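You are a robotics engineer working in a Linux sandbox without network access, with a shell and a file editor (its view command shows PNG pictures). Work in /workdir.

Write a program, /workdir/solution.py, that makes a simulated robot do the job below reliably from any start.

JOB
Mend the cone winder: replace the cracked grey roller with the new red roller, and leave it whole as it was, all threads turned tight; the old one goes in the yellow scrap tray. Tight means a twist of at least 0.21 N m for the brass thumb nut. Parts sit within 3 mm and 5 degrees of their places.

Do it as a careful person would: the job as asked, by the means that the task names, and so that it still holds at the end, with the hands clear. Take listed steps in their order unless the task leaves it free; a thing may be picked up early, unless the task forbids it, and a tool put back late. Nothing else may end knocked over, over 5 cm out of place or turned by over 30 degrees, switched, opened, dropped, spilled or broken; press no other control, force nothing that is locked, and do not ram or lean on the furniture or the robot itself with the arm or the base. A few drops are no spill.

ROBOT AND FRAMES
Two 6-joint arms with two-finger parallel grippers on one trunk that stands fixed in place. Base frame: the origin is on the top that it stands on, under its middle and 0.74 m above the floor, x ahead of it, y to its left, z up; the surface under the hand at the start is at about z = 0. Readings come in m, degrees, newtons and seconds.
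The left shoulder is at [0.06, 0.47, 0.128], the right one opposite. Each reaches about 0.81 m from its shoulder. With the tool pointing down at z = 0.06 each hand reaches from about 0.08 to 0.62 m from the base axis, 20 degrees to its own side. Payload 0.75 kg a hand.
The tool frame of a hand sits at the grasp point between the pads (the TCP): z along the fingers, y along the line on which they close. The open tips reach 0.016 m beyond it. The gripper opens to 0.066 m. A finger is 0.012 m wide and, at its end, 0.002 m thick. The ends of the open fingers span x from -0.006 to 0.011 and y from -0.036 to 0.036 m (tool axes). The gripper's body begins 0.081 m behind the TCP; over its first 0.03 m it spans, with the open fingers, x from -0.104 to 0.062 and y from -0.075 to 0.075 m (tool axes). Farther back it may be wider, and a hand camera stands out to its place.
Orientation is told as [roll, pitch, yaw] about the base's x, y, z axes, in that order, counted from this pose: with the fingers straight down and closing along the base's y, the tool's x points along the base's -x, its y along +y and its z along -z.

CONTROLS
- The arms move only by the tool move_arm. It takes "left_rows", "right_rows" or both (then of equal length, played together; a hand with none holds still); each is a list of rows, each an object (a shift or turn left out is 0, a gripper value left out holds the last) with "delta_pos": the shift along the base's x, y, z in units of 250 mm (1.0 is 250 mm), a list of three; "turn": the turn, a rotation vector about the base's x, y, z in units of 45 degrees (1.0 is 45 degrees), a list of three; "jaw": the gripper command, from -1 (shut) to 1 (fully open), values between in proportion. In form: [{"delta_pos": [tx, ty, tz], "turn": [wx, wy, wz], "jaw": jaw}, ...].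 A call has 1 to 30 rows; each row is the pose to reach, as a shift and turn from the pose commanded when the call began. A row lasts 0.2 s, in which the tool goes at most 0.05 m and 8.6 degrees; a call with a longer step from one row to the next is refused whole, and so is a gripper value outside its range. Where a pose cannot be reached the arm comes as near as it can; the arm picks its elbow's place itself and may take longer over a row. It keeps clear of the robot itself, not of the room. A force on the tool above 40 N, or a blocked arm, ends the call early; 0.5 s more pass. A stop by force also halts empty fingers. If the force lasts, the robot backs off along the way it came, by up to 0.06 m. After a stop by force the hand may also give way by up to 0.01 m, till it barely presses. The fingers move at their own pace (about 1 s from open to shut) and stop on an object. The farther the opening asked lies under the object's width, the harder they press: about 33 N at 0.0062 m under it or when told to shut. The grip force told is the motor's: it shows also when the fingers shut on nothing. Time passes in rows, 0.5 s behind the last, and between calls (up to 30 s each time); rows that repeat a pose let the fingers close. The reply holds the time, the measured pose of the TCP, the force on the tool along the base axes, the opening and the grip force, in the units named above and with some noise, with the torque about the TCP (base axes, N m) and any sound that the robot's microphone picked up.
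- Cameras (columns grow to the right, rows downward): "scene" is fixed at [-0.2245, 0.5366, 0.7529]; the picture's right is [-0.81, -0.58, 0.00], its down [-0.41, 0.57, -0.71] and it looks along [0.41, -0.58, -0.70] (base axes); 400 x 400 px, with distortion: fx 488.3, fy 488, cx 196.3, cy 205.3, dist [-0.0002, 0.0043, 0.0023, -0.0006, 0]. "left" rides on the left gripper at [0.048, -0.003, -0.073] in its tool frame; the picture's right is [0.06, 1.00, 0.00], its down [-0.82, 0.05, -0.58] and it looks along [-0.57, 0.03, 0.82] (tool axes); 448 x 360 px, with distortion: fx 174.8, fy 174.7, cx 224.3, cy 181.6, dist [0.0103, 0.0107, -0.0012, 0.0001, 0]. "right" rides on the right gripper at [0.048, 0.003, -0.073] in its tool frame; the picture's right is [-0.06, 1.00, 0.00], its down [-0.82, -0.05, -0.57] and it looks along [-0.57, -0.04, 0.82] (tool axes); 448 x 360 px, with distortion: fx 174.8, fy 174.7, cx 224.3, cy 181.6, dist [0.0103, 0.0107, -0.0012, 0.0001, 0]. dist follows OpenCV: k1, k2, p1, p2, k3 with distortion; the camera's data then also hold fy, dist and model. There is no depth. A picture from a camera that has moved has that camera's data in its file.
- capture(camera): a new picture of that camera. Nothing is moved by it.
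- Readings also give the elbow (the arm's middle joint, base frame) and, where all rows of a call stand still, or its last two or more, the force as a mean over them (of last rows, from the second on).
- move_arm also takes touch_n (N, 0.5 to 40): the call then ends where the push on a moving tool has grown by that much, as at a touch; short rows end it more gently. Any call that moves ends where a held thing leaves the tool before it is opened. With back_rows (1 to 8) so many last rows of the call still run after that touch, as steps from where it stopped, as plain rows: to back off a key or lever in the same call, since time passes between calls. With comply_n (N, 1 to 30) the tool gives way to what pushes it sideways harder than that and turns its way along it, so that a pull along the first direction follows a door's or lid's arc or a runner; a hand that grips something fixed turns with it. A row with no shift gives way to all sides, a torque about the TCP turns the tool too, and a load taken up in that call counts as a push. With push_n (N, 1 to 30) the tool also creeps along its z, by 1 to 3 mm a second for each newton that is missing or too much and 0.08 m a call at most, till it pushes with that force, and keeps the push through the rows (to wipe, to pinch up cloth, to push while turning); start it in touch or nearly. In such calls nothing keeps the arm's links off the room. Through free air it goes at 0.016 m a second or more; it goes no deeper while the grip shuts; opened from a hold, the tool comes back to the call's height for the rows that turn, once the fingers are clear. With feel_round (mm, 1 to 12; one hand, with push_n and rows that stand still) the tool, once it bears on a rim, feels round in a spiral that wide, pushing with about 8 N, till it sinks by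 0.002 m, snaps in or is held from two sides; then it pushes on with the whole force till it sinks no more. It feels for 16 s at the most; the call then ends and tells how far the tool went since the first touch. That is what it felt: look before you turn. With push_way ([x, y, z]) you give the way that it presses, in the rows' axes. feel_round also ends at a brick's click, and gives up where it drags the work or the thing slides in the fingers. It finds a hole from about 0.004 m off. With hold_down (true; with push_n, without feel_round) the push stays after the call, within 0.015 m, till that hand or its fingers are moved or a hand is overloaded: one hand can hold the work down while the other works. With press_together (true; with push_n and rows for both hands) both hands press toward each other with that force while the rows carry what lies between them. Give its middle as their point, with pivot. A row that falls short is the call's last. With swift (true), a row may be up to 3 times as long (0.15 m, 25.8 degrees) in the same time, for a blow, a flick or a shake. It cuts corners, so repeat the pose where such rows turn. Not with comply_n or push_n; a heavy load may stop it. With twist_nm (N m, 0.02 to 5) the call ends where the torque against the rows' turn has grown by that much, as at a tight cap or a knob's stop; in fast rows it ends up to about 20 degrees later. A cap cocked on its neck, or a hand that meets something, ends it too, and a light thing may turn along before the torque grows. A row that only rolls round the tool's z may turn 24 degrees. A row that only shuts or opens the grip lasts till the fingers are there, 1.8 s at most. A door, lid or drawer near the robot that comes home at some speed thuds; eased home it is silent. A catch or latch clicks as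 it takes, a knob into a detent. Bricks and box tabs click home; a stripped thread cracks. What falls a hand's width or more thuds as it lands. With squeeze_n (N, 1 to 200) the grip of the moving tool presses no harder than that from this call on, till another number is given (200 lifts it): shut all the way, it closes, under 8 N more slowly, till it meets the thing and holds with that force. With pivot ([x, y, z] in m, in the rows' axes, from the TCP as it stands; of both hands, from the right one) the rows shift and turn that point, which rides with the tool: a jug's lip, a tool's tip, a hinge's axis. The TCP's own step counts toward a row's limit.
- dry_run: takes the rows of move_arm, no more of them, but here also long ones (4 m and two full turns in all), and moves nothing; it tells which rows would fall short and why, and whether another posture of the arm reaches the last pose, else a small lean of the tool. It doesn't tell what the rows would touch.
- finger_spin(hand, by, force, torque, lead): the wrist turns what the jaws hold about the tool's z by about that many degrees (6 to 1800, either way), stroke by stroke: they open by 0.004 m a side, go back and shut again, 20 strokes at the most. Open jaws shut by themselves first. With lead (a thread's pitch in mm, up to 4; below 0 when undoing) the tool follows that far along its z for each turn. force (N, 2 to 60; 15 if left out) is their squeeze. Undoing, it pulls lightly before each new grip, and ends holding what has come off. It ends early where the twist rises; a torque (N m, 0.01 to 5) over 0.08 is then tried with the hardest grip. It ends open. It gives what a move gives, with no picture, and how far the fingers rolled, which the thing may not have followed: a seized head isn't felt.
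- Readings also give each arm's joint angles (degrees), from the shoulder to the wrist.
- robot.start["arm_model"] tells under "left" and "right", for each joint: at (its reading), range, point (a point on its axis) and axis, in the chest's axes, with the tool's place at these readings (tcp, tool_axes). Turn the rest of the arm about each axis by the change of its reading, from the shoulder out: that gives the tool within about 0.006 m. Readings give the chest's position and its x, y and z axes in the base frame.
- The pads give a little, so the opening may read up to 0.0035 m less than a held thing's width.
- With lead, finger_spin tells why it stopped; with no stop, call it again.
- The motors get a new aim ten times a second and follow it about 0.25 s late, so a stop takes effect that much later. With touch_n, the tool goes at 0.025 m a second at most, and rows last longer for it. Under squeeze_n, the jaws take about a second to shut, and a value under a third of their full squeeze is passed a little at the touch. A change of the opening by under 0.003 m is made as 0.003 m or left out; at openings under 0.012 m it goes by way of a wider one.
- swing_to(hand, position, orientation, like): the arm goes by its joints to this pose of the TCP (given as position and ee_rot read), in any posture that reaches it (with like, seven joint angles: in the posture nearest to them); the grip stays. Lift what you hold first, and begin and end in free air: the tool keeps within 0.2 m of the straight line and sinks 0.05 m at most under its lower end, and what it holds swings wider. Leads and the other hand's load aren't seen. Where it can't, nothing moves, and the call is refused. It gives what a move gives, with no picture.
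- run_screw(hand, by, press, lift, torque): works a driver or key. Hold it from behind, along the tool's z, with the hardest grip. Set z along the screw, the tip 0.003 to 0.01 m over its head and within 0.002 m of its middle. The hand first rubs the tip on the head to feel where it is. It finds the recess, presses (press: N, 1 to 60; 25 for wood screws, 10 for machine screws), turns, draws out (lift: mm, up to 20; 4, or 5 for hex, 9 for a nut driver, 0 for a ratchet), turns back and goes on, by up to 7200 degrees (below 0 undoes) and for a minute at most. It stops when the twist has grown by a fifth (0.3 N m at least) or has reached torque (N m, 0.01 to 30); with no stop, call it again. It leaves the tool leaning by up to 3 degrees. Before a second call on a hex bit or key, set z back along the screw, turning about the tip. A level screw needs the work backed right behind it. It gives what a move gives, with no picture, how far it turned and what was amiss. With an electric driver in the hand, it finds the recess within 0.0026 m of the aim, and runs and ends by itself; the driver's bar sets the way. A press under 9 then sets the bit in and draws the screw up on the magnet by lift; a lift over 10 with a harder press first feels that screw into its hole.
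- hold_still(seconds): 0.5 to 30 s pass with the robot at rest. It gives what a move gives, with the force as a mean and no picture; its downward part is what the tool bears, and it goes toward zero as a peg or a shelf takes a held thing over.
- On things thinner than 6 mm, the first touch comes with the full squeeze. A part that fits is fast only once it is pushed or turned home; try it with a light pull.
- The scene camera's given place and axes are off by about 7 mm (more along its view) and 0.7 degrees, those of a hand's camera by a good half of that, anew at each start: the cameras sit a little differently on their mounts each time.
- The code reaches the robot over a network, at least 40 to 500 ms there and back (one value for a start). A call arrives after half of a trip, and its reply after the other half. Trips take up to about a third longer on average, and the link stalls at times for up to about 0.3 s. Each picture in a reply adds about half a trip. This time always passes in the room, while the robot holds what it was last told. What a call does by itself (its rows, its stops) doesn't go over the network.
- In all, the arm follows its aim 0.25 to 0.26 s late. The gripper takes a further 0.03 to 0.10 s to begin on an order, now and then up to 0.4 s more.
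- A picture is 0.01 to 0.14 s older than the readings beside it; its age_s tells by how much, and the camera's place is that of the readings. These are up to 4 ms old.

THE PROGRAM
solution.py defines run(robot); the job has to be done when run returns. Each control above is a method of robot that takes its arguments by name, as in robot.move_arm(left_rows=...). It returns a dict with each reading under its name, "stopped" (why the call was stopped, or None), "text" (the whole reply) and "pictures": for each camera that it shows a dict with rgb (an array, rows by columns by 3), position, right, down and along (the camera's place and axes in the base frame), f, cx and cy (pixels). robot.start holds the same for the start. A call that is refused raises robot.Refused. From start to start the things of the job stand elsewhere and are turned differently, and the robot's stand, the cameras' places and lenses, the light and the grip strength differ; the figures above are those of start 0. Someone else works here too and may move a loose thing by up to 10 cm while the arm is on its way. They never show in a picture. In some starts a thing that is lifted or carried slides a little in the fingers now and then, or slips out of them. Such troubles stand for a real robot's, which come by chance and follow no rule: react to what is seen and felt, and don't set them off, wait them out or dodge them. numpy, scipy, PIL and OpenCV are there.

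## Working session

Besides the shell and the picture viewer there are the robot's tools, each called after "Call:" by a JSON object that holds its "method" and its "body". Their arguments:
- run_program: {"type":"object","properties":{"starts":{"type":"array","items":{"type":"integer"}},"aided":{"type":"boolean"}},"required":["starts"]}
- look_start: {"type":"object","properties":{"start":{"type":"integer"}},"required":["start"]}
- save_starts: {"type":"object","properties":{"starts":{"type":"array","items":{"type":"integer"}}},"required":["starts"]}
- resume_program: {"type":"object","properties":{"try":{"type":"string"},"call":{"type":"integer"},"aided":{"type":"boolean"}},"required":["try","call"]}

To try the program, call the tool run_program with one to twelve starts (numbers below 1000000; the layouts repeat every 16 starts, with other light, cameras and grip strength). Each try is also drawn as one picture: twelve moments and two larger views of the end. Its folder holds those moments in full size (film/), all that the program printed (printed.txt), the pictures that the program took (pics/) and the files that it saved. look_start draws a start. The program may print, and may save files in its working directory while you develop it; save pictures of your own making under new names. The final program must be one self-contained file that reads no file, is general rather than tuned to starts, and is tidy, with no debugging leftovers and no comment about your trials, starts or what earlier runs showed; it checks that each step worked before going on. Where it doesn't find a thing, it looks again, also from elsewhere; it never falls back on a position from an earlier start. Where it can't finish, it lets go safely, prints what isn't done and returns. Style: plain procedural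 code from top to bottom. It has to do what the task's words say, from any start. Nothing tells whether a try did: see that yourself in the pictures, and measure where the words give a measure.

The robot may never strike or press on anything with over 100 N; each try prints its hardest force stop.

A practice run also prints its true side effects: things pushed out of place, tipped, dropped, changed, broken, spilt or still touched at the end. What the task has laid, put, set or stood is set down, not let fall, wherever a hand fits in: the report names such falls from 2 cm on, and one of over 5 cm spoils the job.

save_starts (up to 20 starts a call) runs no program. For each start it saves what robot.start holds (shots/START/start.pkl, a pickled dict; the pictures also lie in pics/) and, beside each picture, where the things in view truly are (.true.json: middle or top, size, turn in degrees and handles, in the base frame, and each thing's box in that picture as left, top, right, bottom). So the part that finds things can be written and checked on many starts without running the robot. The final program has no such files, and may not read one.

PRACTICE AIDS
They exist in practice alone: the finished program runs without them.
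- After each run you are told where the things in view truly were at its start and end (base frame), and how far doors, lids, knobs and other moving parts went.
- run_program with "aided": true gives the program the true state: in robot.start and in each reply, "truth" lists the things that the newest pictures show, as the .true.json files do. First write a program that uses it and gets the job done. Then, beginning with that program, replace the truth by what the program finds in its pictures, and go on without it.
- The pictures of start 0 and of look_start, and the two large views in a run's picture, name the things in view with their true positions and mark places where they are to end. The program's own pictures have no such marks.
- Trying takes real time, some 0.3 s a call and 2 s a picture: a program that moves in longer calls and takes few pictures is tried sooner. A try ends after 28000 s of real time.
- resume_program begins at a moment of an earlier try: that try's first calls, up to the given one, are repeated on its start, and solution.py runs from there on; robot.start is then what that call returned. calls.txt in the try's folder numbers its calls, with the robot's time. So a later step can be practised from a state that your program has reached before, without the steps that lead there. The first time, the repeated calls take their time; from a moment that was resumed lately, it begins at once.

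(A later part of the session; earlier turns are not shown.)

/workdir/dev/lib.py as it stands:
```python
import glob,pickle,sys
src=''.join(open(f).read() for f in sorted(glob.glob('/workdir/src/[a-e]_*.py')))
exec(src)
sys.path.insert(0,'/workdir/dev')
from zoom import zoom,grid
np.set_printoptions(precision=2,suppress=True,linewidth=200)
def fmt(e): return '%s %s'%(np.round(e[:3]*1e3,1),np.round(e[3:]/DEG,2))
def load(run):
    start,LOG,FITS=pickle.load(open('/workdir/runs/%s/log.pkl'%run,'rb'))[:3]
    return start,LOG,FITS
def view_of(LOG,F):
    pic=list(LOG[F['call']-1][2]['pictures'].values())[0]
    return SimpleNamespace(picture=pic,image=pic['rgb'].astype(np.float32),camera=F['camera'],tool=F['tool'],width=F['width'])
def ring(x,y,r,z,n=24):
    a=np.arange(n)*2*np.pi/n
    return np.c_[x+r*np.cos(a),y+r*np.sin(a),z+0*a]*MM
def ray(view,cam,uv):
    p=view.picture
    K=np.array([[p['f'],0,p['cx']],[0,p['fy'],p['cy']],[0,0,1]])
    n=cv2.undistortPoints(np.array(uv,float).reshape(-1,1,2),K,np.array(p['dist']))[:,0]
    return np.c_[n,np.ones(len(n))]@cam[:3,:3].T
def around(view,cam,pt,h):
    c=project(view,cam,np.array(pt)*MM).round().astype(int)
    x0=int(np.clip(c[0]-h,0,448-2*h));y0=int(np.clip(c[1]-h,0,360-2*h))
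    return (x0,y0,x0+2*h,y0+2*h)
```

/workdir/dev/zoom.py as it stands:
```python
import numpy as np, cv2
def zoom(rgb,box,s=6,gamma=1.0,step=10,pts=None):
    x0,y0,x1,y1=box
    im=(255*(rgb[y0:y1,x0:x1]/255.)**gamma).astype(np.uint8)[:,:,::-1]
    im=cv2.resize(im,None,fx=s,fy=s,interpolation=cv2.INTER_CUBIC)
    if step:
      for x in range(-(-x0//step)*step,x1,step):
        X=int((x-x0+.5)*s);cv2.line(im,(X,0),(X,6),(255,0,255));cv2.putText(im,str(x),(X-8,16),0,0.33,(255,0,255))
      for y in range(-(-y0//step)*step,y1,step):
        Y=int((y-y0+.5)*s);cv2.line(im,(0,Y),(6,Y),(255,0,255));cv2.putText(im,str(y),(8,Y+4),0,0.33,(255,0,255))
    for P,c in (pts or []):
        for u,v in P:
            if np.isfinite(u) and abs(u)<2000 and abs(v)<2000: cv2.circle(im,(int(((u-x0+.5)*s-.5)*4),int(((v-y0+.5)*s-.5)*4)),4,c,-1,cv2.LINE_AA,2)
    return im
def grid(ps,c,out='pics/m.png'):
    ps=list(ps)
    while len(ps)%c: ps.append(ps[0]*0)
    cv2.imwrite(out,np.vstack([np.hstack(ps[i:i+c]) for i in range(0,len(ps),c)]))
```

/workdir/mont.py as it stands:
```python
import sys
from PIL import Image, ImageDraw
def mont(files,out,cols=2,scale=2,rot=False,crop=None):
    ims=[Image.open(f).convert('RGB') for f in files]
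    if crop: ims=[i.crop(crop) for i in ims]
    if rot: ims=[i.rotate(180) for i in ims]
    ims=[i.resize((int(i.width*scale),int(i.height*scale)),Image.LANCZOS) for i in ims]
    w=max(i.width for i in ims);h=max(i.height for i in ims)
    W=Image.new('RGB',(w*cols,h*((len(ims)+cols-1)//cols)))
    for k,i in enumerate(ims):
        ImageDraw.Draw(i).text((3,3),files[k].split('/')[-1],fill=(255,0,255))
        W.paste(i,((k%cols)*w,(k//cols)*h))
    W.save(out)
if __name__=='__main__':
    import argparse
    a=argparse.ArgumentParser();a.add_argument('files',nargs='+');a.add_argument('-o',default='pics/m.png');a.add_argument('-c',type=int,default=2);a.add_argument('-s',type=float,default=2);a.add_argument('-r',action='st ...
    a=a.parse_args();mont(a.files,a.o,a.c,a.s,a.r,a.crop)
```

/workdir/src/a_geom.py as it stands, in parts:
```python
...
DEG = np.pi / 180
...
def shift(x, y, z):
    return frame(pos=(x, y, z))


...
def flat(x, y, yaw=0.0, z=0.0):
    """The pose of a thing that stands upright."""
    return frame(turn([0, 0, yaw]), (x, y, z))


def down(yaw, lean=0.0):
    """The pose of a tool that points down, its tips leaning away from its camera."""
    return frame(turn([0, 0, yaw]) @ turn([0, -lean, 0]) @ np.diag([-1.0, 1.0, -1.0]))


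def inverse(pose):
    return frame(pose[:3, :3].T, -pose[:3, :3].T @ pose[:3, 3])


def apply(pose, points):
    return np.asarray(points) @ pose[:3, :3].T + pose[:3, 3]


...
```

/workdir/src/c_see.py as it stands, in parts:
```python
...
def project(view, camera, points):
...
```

View /workdir/pics/m1.png

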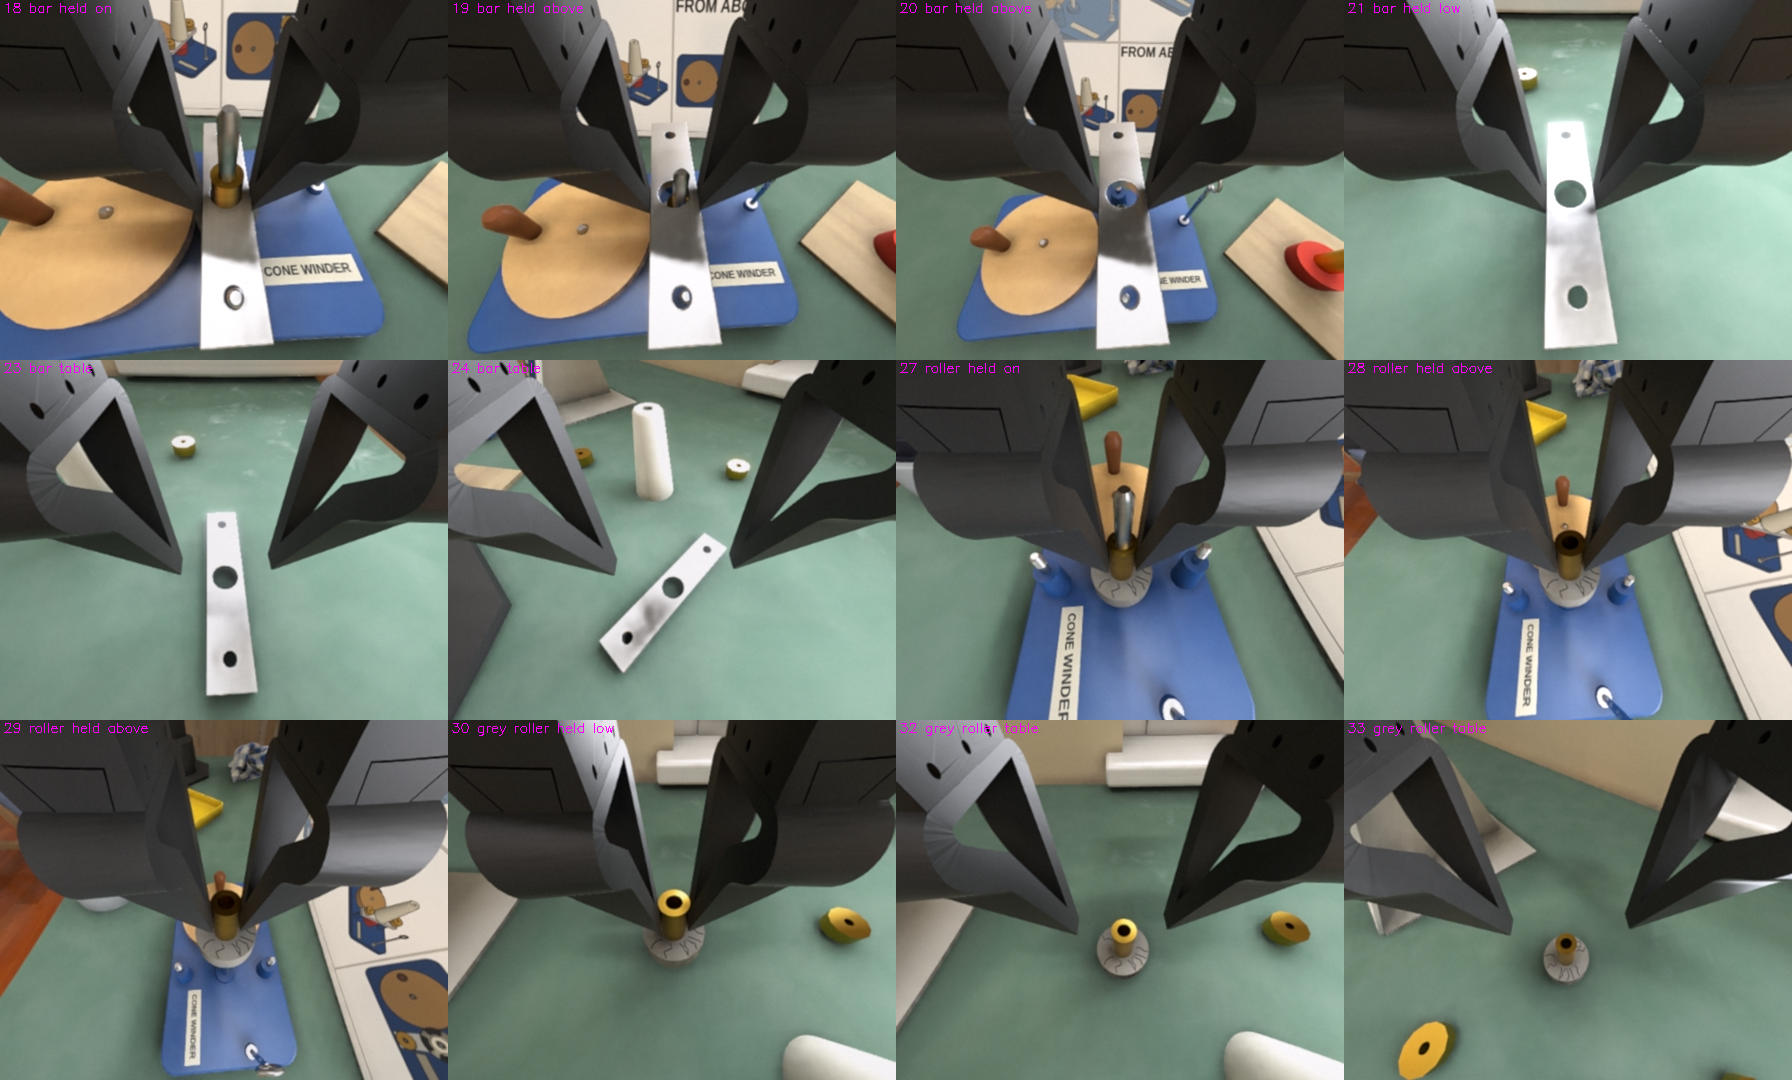

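View /workdir/pics/m.png

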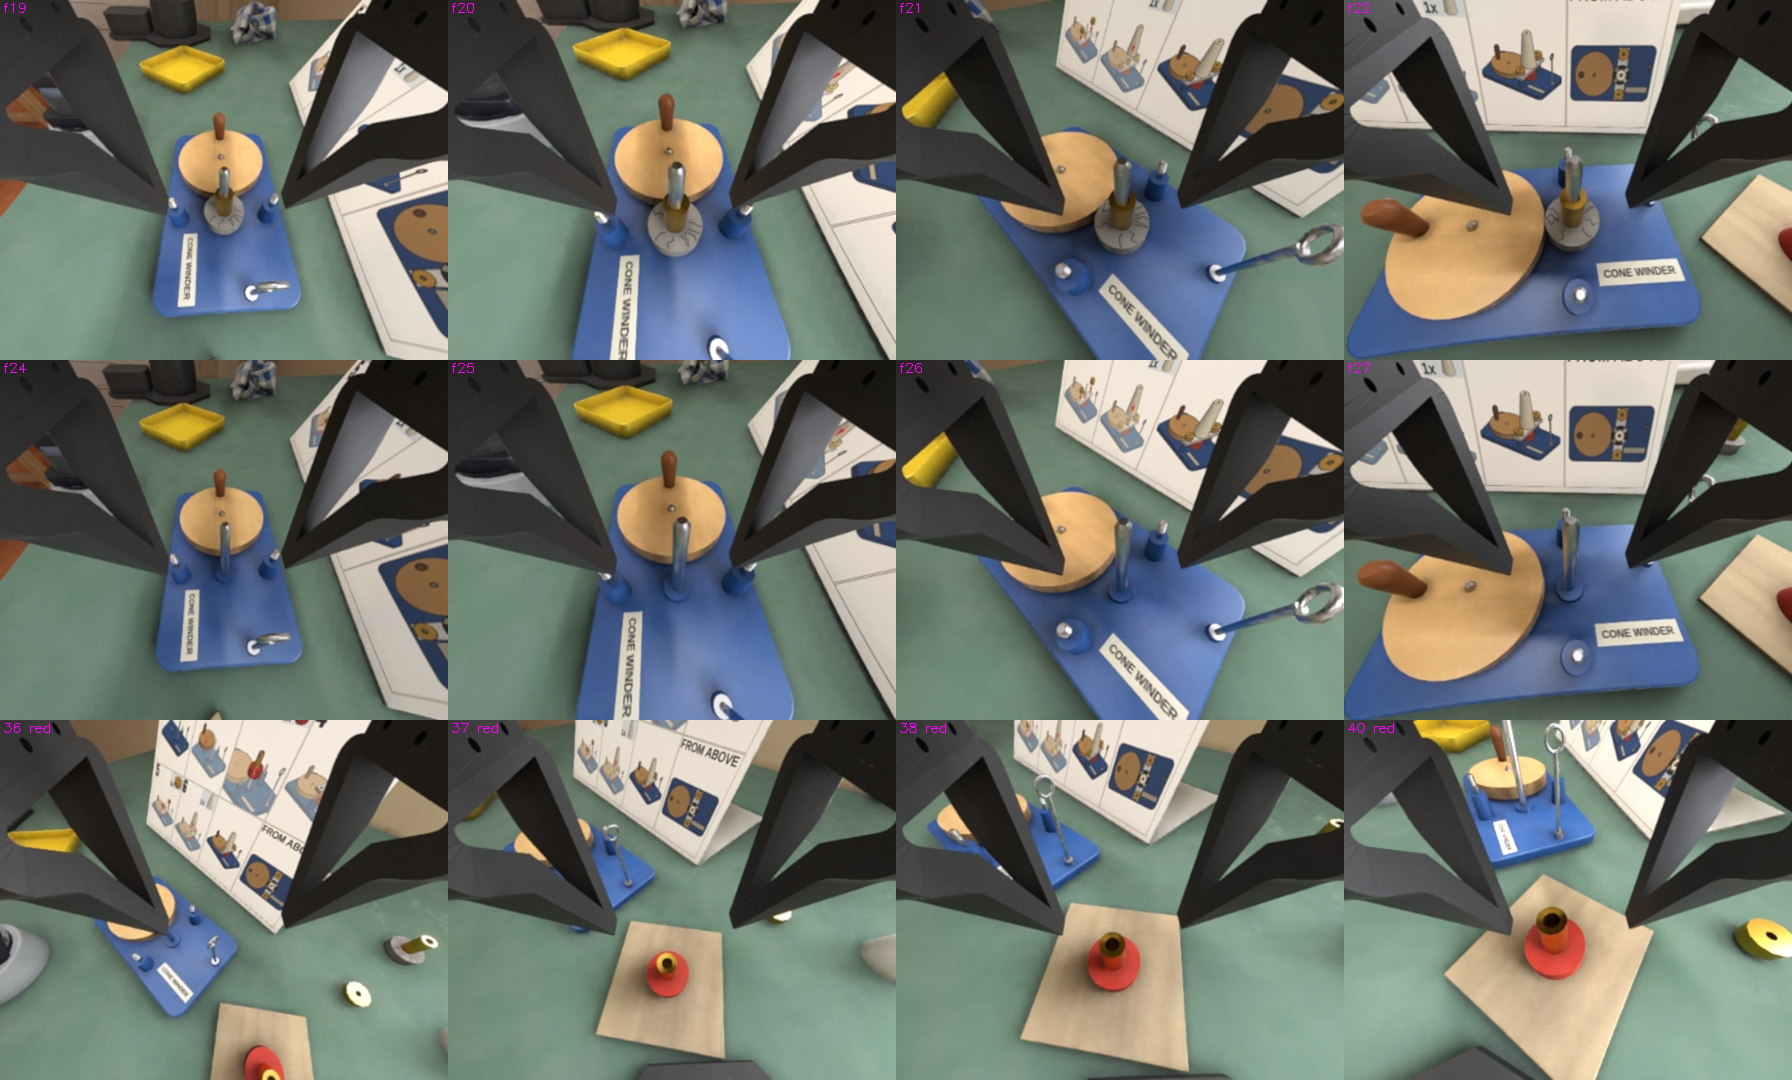

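```bash
cd /workdir && cat > dev/v3.py <<'E'
exec(open('/workdir/dev/lib.py').read())
start,LOG,FITS,SN=pickle.load(open('/workdir/runs/013_start13/log.pkl','rb'))
seen={}
for n,k,r in LOG:
    if n=='capture':
        t=r['truth'];t=t['things'] if isinstance(t,dict) else t
        for x in t: seen[x['name']]=x
for k,x in seen.items(): print(x)
ps=[]
def show(i,pt,h,rings):
    F=FITS[i];v=view_of(LOG,F);cam=inverse(F['pose'])@v.camera
    ps.append(zoom(v.picture['rgb'],around(v,cam,pt,h),s=int(440/(2*h)),step=0,pts=[(project(v,cam,r),c) for r,c in rings]))
for i,y in [(25,47),(25,-47),(26,47),(26,-47),(27,47),(27,-47),(13,47),(14,47),(15,-47),(16,-47),(21,47),(21,-47)]:
    show(i,(0,y,45),22,[(ring(0,y,3,54,12),(255,0,255)),(ring(0,y,8,40,12),(0,255,0))])
grid(ps,4)
E
python3 dev/v3.py
```

```text
{'name': 'blue winder base', 'centre': [0.184, -0.122, 0.052], 'size': [0.22, 0.13, 0.103], 'yaw': -89.0, 'tilt': 0, 'foot_top_z': [0.0, 0.103]}
{'name': 'crank wheel', 'centre': [0.183, -0.077, 0.043], 'size': [0.104, 0.104, 0.05], 'yaw': -89.0, 'tilt': 0, 'foot_top_z': [0.018, 0.068]}
{'name': 'new red roller', 'centre': [0.161, -0.335, 0.03], 'size': [0.04, 0.04, 0.048], 'yaw': -55.0, 'tilt': 0, 'foot_top_z': [0.006, 0.054]}
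{'name': 'bridge bar', 'centre': [0.255, -0.597, 0.004], 'size': [0.026, 0.122, 0.008], 'yaw': -89.0, 'tilt': 0, 'foot_top_z': [0.0, 0.008]}
{'name': 'cream winding core', 'centre': [0.335, -0.493, 0.043], 'size': [0.046, 0.046, 0.085], 'yaw': -179.0, 'tilt': 0, 'foot_top_z': [0.0, 0.085]}
{'name': 'brass thumb nut', 'centre': [0.304, -0.383, 0.008], 'size': [0.028, 0.028, 0.015], 'yaw': 36.0, 'tilt': 0, 'foot_top_z': [0.0, 0.015]}
{'name': 'cracked grey roller', 'centre': [0.412, -0.412, 0.024], 'size': [0.04, 0.04, 0.048], 'yaw': -167.0, 'tilt': 0, 'foot_top_z': [0.0, 0.048]}
{'name': 'scrap', 'top': [0.104, 0.218, 0.004], 'size': [0.134, 0.134], 'yaw': -130.0}
{'name': 'blue towel', 'centre': [0.29, 0.466, 0.026], 'corners': [[0.232, 0.539, 0.002], [0.234, 0.38, 0.009], [0.359, 0.433, 0.004], [0.362, 0.552, 0.015]], 'top_z': 0.075, 'own_corners': [[0.234, 0.38, 0.009], [0.267, 0.435, 0.001], [0.325, 0.55, 0.001], [0.23, 0.43, 0.014]], 'lies_open': 0.16}
{'name': 'cone winder leaflet', 'centre': [0.417, -0.056, 0.133], 'size': [0.42, 0.193, 0.265], 'yaw': -94.0, 'tilt': 0, 'foot_top_z': [0.0, 0.265]}
{'name': 'spares board', 'centre': [0.161, -0.335, 0.003], 'size': [0.11, 0.11, 0.006], 'yaw': -55.0, 'tilt': 0, 'foot_top_z': [0.0, 0.006]}
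{'name': 'yellow scrap tray', 'centre': [0.104, 0.218, 0.013], 'size': [0.14, 0.14, 0.025], 'yaw': -130.0, 'tilt': 0, 'foot_top_z': [0.0, 0.025]}
```

View /workdir/pics/m.png

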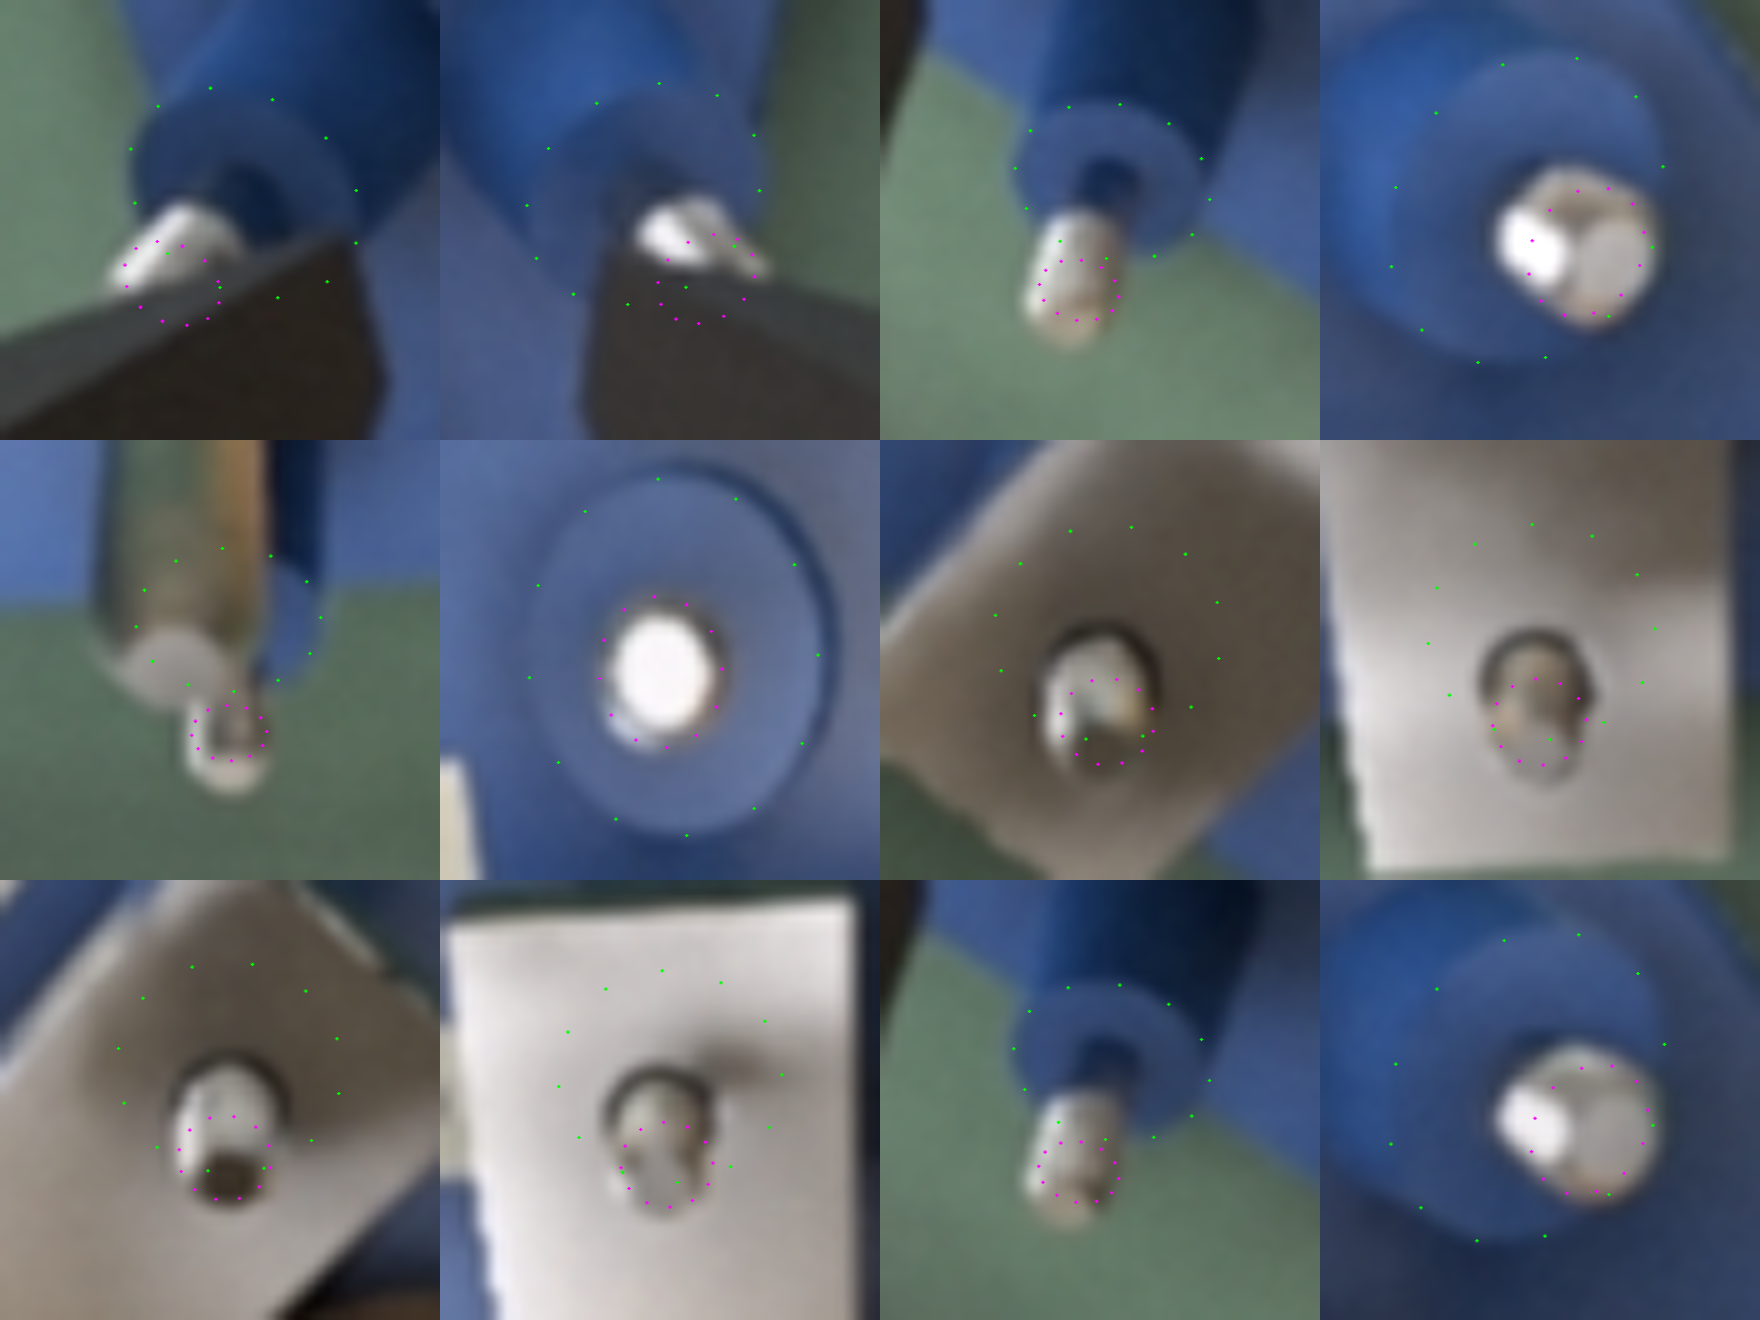

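```bash
cd /workdir && cat > dev/clr.py <<'E'
exec(open('/workdir/dev/lib.py').read())
import json
for s in range(16):
    T={}
    for f in glob.glob('shots/%d/pics/*.true.json'%s)+glob.glob('shots/%d/*.true.json'%s):
        t=json.load(open(f));t=t['things'] if isinstance(t,dict) else t
        for x in t: T[x['name']]=x
    b=T['blue winder base'];W=flat(*b['centre'][:2],b['yaw']*DEG)@shift(.028,0,0)
    l=T['cone winder leaflet'];L=flat(*l['centre'][:2],l['yaw']*DEG)
    # leaflet frame: y = away from robot ; front foot at y=-0.0965, top at y=0
    out=[]
    for yaw in (30,45,60,90,120,135,150):
        tool=W@shift(0,.047,.069)@down(yaw*DEG)
        P=apply(inverse(L)@tool,[[x,y,z] for x in(-.104,.062) for y in(-.075,0,.075) for z in(-.081,)])
        d=(-0.0965+P[:,2]*0.0965/0.265)-P[:,1]
        out.append((d.min()*1e3,d[1]*1e3))
    print(s,np.round(W[:2,3]*1e3),b['yaw'],l['centre'][:2],l['yaw'],' '.join('%d/%d'%o for o in out),'| red',T['new red roller']['centre'][:2],'tray',T['yellow scrap tray']['centre'][:2],T['yellow scrap tray']['yaw'])
E
python3 dev/clr.py; ls shots/0 shots/0/pics
```

```text
0 [168.  10.] -79.0 [0.43, -0.08] -85.0 42/103 36/83 38/69 52/60 36/80 40/98 53/121 | red [0.213, -0.262] tray [0.16, 0.291] -92.0
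1 [137. -64.] -95.0 [0.43, -0.048] -100.0 76/137 69/117 71/103 87/93 69/112 73/130 85/153 | red [0.174, -0.286] tray [0.175, 0.286] -82.0
2 [184. -96.] -71.0 [0.434, -0.06] -84.0 38/93 36/76 43/65 46/63 37/88 45/109 62/134 | red [0.112, -0.291] tray [0.104, 0.259] -129.0
3 [148. -93.] -83.0 [0.427, 0.015] -81.0 88/154 77/132 75/114 96/99 76/111 75/127 84/148 | red [0.142, -0.283] tray [0.11, 0.284] -77.0
4 [179. -24.] -93.0 [0.438, -0.068] -99.0 52/113 46/93 49/79 63/71 46/90 50/109 63/132 | red [0.122, -0.272] tray [0.156, 0.265] -122.0
5 [165. -26.] -75.0 [0.416, -0.078] -78.0 26/89 18/68 18/52 37/41 17/58 20/76 31/98 | red [0.165, -0.223] tray [0.123, 0.271] -84.0
shots/0:
pics
start.pkl

shots/0/pics:
000_left.json
000_left.png
000_left.true.json
000_right.json
000_right.png
000_right.true.json
000_scene.json
000_scene.png
000_scene.true.jsonTraceback (most recent call last):
  File "/workdir/dev/clr.py", line 17, in <module>
    print(s,np.round(W[:2,3]*1e3),b['yaw'],l['centre'][:2],l['yaw'],' '.join('%d/%d'%o for o in out),'| red',T['new red roller']['centre'][:2],'tray',T['yellow scrap tray']['centre'][:2],T['yellow scrap tray']['yaw'])
                                                                                                                                                      ~^^^^^^^^^^^^^^^^^^^^^
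KeyError: 'yellow scrap tray'
```

View /workdir/runs/013_start8/film.png

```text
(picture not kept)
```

```bash
cd /workdir && sed -i "s/'tray',T\['yellow scrap tray'\]\['centre'\]\[:2\],T\['yellow scrap tray'\]\['yaw'\]/'tray',T.get('yellow scrap tray',{}).get('centre')/" dev/clr.py && python3 dev/clr.py
```

```text
0 [168.  10.] -79.0 [0.43, -0.08] -85.0 42/103 36/83 38/69 52/60 36/80 40/98 53/121 | red [0.213, -0.262] tray [0.16, 0.291, 0.013]
1 [137. -64.] -95.0 [0.43, -0.048] -100.0 76/137 69/117 71/103 87/93 69/112 73/130 85/153 | red [0.174, -0.286] tray [0.175, 0.286, 0.013]
2 [184. -96.] -71.0 [0.434, -0.06] -84.0 38/93 36/76 43/65 46/63 37/88 45/109 62/134 | red [0.112, -0.291] tray [0.104, 0.259, 0.013]
3 [148. -93.] -83.0 [0.427, 0.015] -81.0 88/154 77/132 75/114 96/99 76/111 75/127 84/148 | red [0.142, -0.283] tray [0.11, 0.284, 0.013]
4 [179. -24.] -93.0 [0.438, -0.068] -99.0 52/113 46/93 49/79 63/71 46/90 50/109 63/132 | red [0.122, -0.272] tray [0.156, 0.265, 0.013]
5 [165. -26.] -75.0 [0.416, -0.078] -78.0 26/89 18/68 18/52 37/41 17/58 20/76 31/98 | red [0.165, -0.223] tray [0.123, 0.271, 0.013]
6 [ 149. -113.] -82.0 [0.373, -0.115] -87.0 13/75 7/55 9/40 24/31 6/49 10/68 23/91 | red [0.038, -0.288] tray None
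7 [ 160. -141.] -109.0 [0.435, -0.155] -97.0 83/154 67/130 59/109 69/85 64/87 58/99 61/117 | red [0.204, -0.368] tray [0.158, 0.228, 0.013]
8 [165. -20.] -92.0 [0.418, -0.001] -92.0 46/111 36/89 35/73 59/59 35/73 36/89 46/111 | red [0.114, -0.26] tray [0.195, 0.311, 0.013]
9 [190.   7.] -85.0 [0.43, -0.029] -104.0 27/76 28/61 38/52 32/56 30/86 41/109 61/135 | red [0.108, -0.241] tray [0.141, 0.266, 0.013]
10 [166.   9.] -116.0 [0.434, -0.035] -93.0 97/172 76/146 62/122 60/89 72/81 60/88 56/102 | red [0.105, -0.246] tray [0.214, 0.289, 0.013]
11 [177. -42.] -73.0 [0.434, -0.015] -88.0 43/96 42/80 50/69 50/69 43/96 53/118 70/143 | red [0.159, -0.259] tray [0.201, 0.265, 0.013]
12 [158. -18.] -122.0 [0.439, -0.065] -91.0 123/201 101/174 83/149 71/110 94/95 80/98 72/108 | red [0.123, -0.224] tray [0.12, 0.257, 0.013]
13 [ 184. -150.] -89.0 [0.417, -0.056] -94.0 15/77 8/57 10/42 26/33 8/51 12/69 24/92 | red [0.161, -0.335] tray None
14 [ 177. -103.] -99.0 [0.422, 0.007] -80.0 80/154 61/128 49/106 51/76 57/72 48/80 46/95 | red [0.18, -0.326] tray [0.106, 0.243, 0.013]
15 [ 182. -131.] -96.0 [0.417, -0.103] -92.0 32/99 20/76 16/58 36/41 18/51 17/66 24/86 | red [0.219, -0.371] tray [0.218, 0.229, 0.013]
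```

```bash
cd /workdir && python3 mont.py -c 4 -s 1.1 $(for i in 0 1 2 3 4 5 6 7 8 9 10 11 12 13 14 15; do echo shots/$i/pics/000_scene.png; done)
```

```text
(no output)
```

View /workdir/pics/m.png

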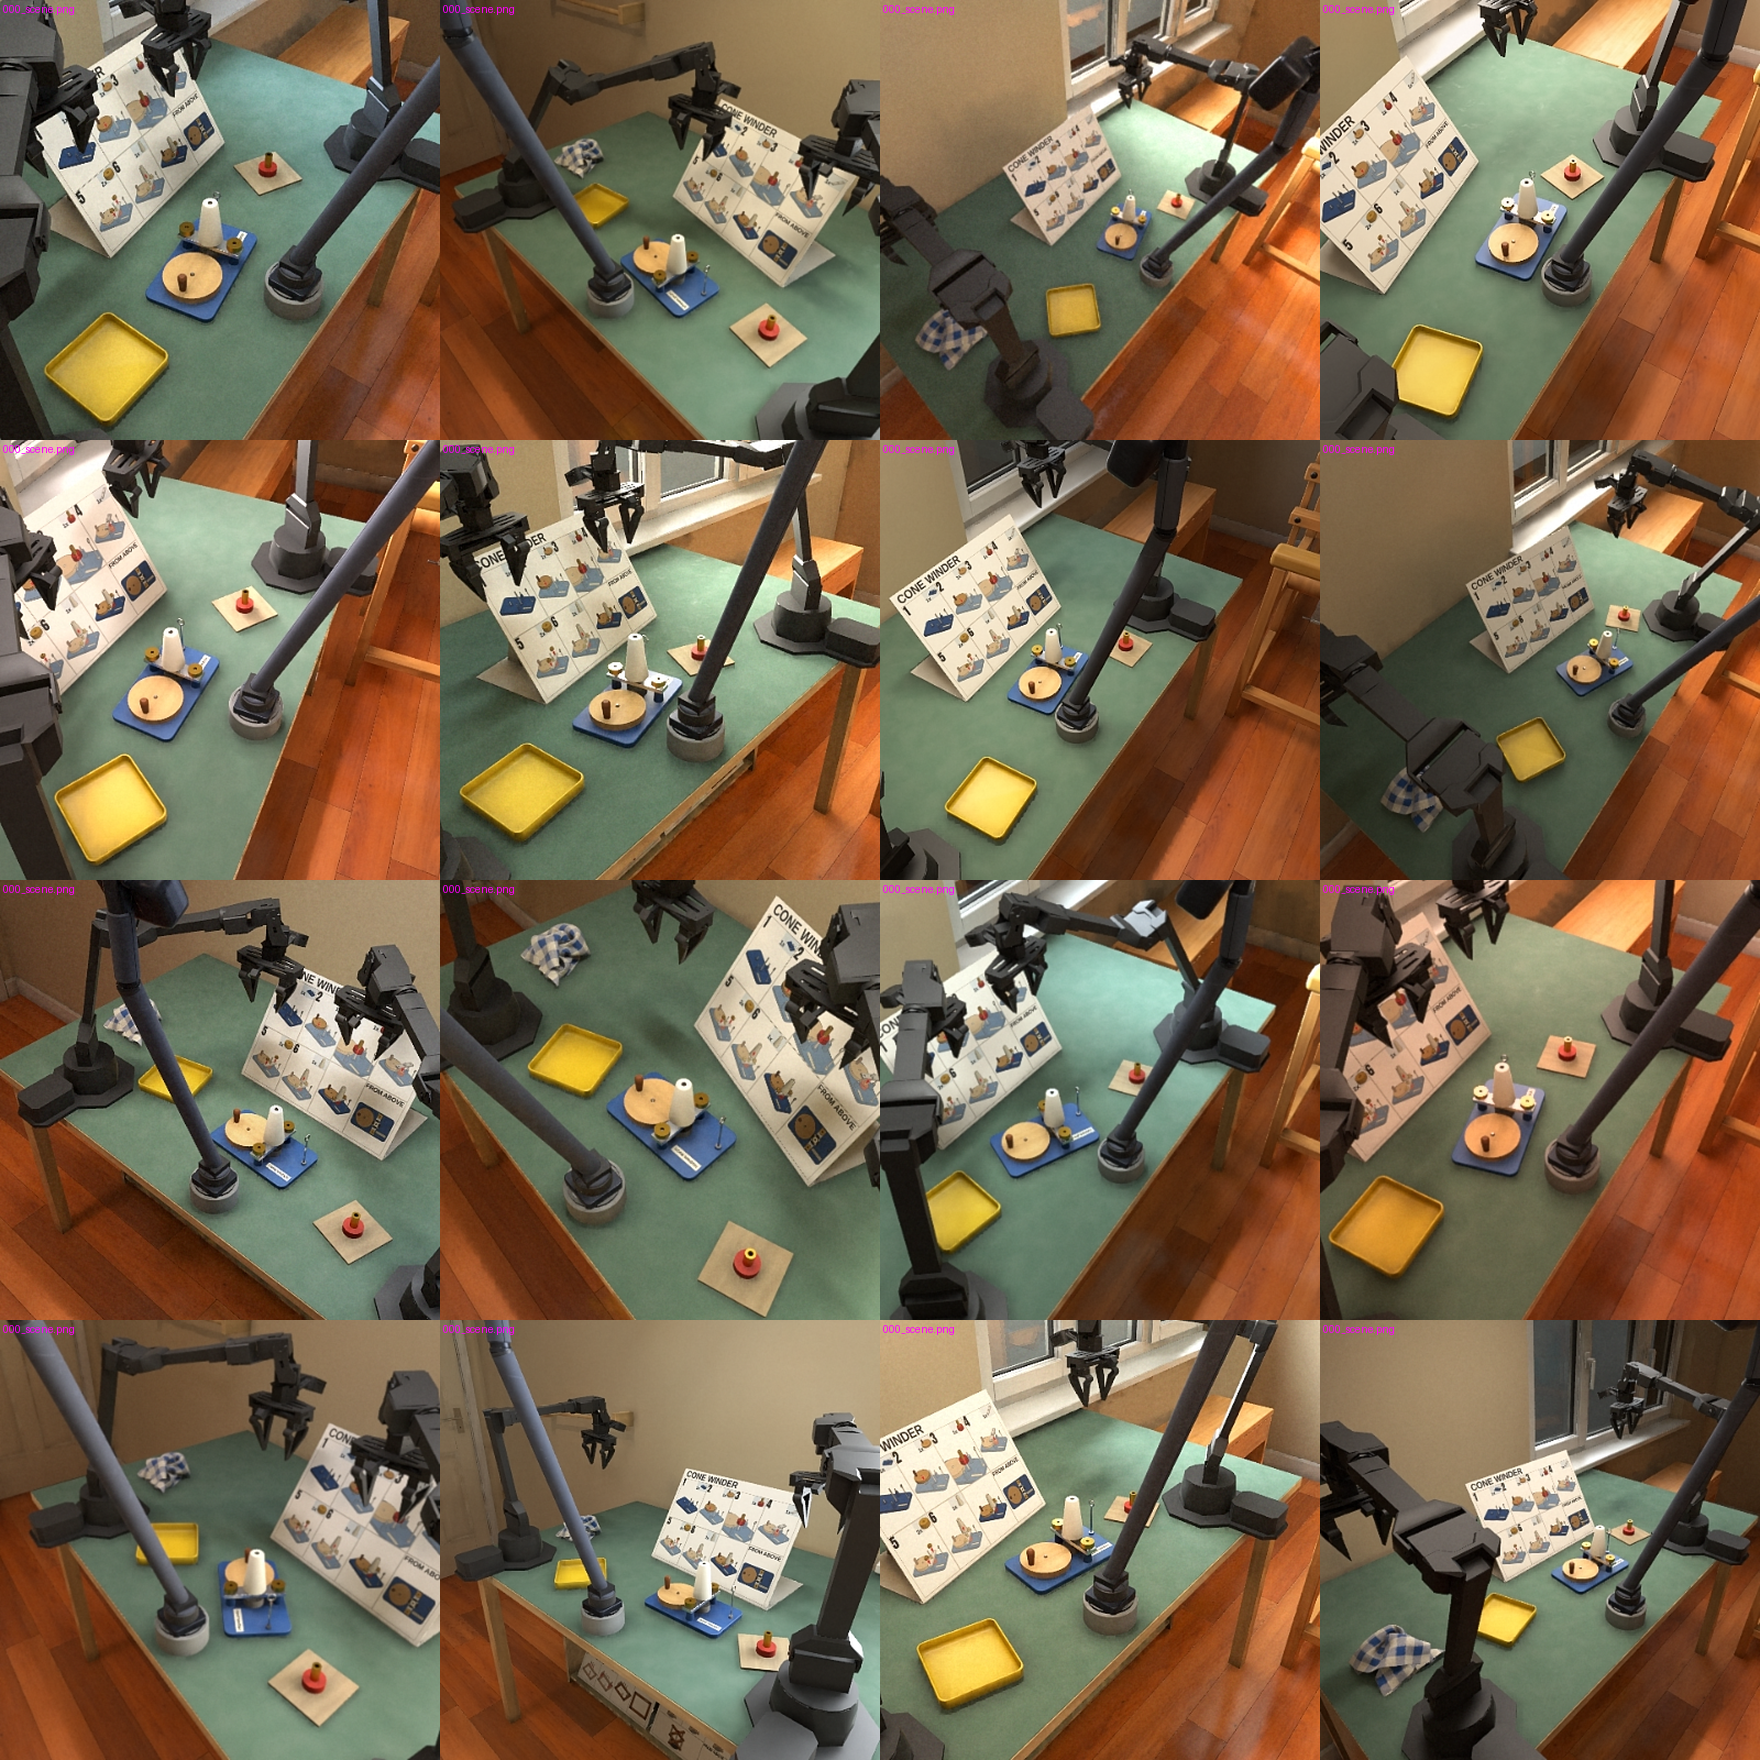

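```bash
cd /workdir && cat > dev/v4.py <<'E'
exec(open('/workdir/dev/lib.py').read())
start,LOG,FITS,SN=pickle.load(open('/workdir/runs/013_start13/log.pkl','rb'))
ps=[]
for i,box in [(1,(180,120,270,210)),(3,(180,120,270,210)),(10,(180,120,270,210)),(12,(180,120,270,210)),(28,(180,105,270,195)),(30,(180,105,270,195)),(40,(192,90,282,180)),(38,(186,70,276,160)),(7,(180,100,270,190)),(32,(176,90,266,180)),(23,(180,100,270,190)),(21,(175,15,265,105))]:
    v=SN[i][1]
    ps.append(zoom(v.picture['rgb'],box,s=5,gamma=0.75))
grid(ps,4)
E
python3 dev/v4.py; sed -n 1,73p dev/fing.py
```

```text
import sys;sys.path.insert(0,'dev')
from vis import *; from zoom import *
import pickle
from scipy.optimize import least_squares
from scipy.ndimage import gaussian_filter1d
groups=[]
for i in range(16):
    s=pickle.load(open(f'shots/{i}/start.pkl','rb'))
    for h in ['left','right']:
        M=inv(read_pose(s,h))@cam_pose(s['pictures'][h])
        pics=[(s['pictures'][h],s[h+'_gripper_width'])]
        if h=='right' and i in(8,13):
            st,L,P=pickle.load(open(f'runs/006_start{i}/log.pkl','rb'))
            pics+=[(P[k][1],P[k][0]['right_gripper_width']) for k in (9,12,13,16)]
        groups.append((i,h,M,pics))
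def fpts(g,w):
    # g: far x0, far slope, near x0, near slope, y0 (mm), y slope
    P=[];N=[]
    for sd in(-1,1):
        d=np.linspace(0.003,0.058,22);y=lambda d:sd*(w/2+g[4]*1e-3+g[5]*d)
        P.append(np.c_[g[0]*1e-3+g[1]*d,y(d),0.016-d]);N.append(np.tile([-sd*g[1],0,sd],(22,1)))
        d=np.linspace(0.003,0.040,16)
        P.append(np.c_[g[2]*1e-3+g[3]*d,y(d),0.016-d]);N.append(np.tile([sd*g[3],0,-sd],(16,1)))
        x=(g[0]+(g[2]-g[0])*np.linspace(0.2,0.8,5))*1e-3
        P.append(np.c_[x,y(x*0),x*0+0.016]);N.append(np.tile([sd,0,0],(5,1)))
    return np.vstack(P),np.vstack(N)

def lum(p): return np.log(p['rgb'].astype(np.float32).mean(2)+20)
def normals(p,C,P,N):
    uv=project(p,C,P);return uv
def fedges(g,w):
    P=[];T=[]
    for sd in(-1,1):
        y=lambda d:sd*(w/2+g[4]*1e-3+g[5]*d)
        d=np.linspace(0.003,0.058,22);P.append(np.c_[g[0]*1e-3+g[1]*d,y(d),0.016+g[6]*1e-3-d]);T.append(np.tile([sd*g[1],0,-sd],(22,1)))
        d=np.linspace(0.003,0.040,16);P.append(np.c_[g[2]*1e-3+g[3]*d,y(d),0.016+g[6]*1e-3-d]);T.append(np.tile([-sd*g[3],0,sd],(16,1)))
        x=(g[0]+(g[2]-g[0])*np.linspace(0.2,0.8,5))*1e-3
        P.append(np.c_[x,y(x*0),x*0+0.016+g[6]*1e-3]);T.append(np.tile([-sd,0,0],(5,1)))
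    return np.vstack(P),np.vstack(T)
def uvn(p,C,P,T):
    uv=project(p,C,P);t=project(p,C,P+T*1e-4)-uv;t/=np.linalg.norm(t,axis=-1,keepdims=True)
    return uv,t[...,::-1]*[-1,1]
g=np.array([-6,-0.18,3.4,0.29,0,0,0.]);X=[]
def camof(M,x):
    C=M.copy();C[:3,3]+=x[:3]*1e-3;C[:3,:3]=rotv(np.radians(x[3:]))@C[:3,:3];return C
for i,h,M,pics in groups:
    p,w=pics[0];P,T=fedges(g,w);L=cv2.GaussianBlur(lum(p),(0,0),1.5)
    gx=cv2.Sobel(L,-1,1,0);gy=cv2.Sobel(L,-1,0,1)
    G=np.mgrid[-20:12:1.,-14:14.1:1,-14:14.1:1].reshape(3,-1).T
    uv,n=uvn(p,M,P,T);U=project(p,M,P[None]-G[:,None]*1e-3).astype(np.float32)
    sc=np.clip(cv2.remap(gx,U[...,0],U[...,1],1)*n[:,0]+cv2.remap(gy,U[...,0],U[...,1],1)*n[:,1],-1,1).mean(1)
    X.append(np.r_[G[sc.argmax()],0,0,0]);
X=np.array(X)
for it in range(4):
    obs=[]
    for k,(i,h,M,pics) in enumerate(groups):
        for p,w in pics:
            P,T=fedges(g,w);uv,n=uvn(p,camof(M,X[k]),P,T);s=np.arange(-4,4.1,0.25) if it<2 else np.arange(-2.5,2.6,0.25)
            pr=profile(p['rgb'].astype(np.float32).mean(2),uv,n,s);d,b=peak(gaussian_filter1d(pr,3,axis=1,order=1,mode='nearest')*4,s)
            ok=(b>4)&(uv[:,0]>4)&(uv[:,0]<444)&(uv[:,1]<356)
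            obs.append((k,p,w,uv+d[:,None]*n,n,ok))
    def res(z):
        g=z[:7];X=z[7:].reshape(-1,6);o=[(X[:,:3]/4).ravel()*0.3,(X[:,3:]/0.3).ravel()*0.3]
        for k,p,w,q,n,ok in obs:
            o.append((((project(p,camof(groups[k][2],X[k]),fedges(g,w)[0])-q)*n).sum(1))[ok])
        return np.concatenate(o)
    f=least_squares(res,np.r_[g,X.ravel()],loss='soft_l1',f_scale=0.5,max_nfev=12,x_scale=np.r_[1,.02,1,.02,1,.02,1,np.tile([1,1,1,.3,.3,.3],32)])
    g=f.x[:7];X=f.x[7:].reshape(-1,6);print(g.round(4).tolist(),np.median(np.abs(f.fun[192:])),np.std(f.fun[192:]))
print(X,X.std(0))
ims=[]
for k in (0,3,17,27):
    p,w=groups[k][3][0];ims.append(zoom(p['rgb'],(100,120,350,260),3,0.6,0,[(project(p,camof(groups[k][2],X[k]),fedges(g,w)[0]),(0,0,255))]))
grid(ims,2)
```

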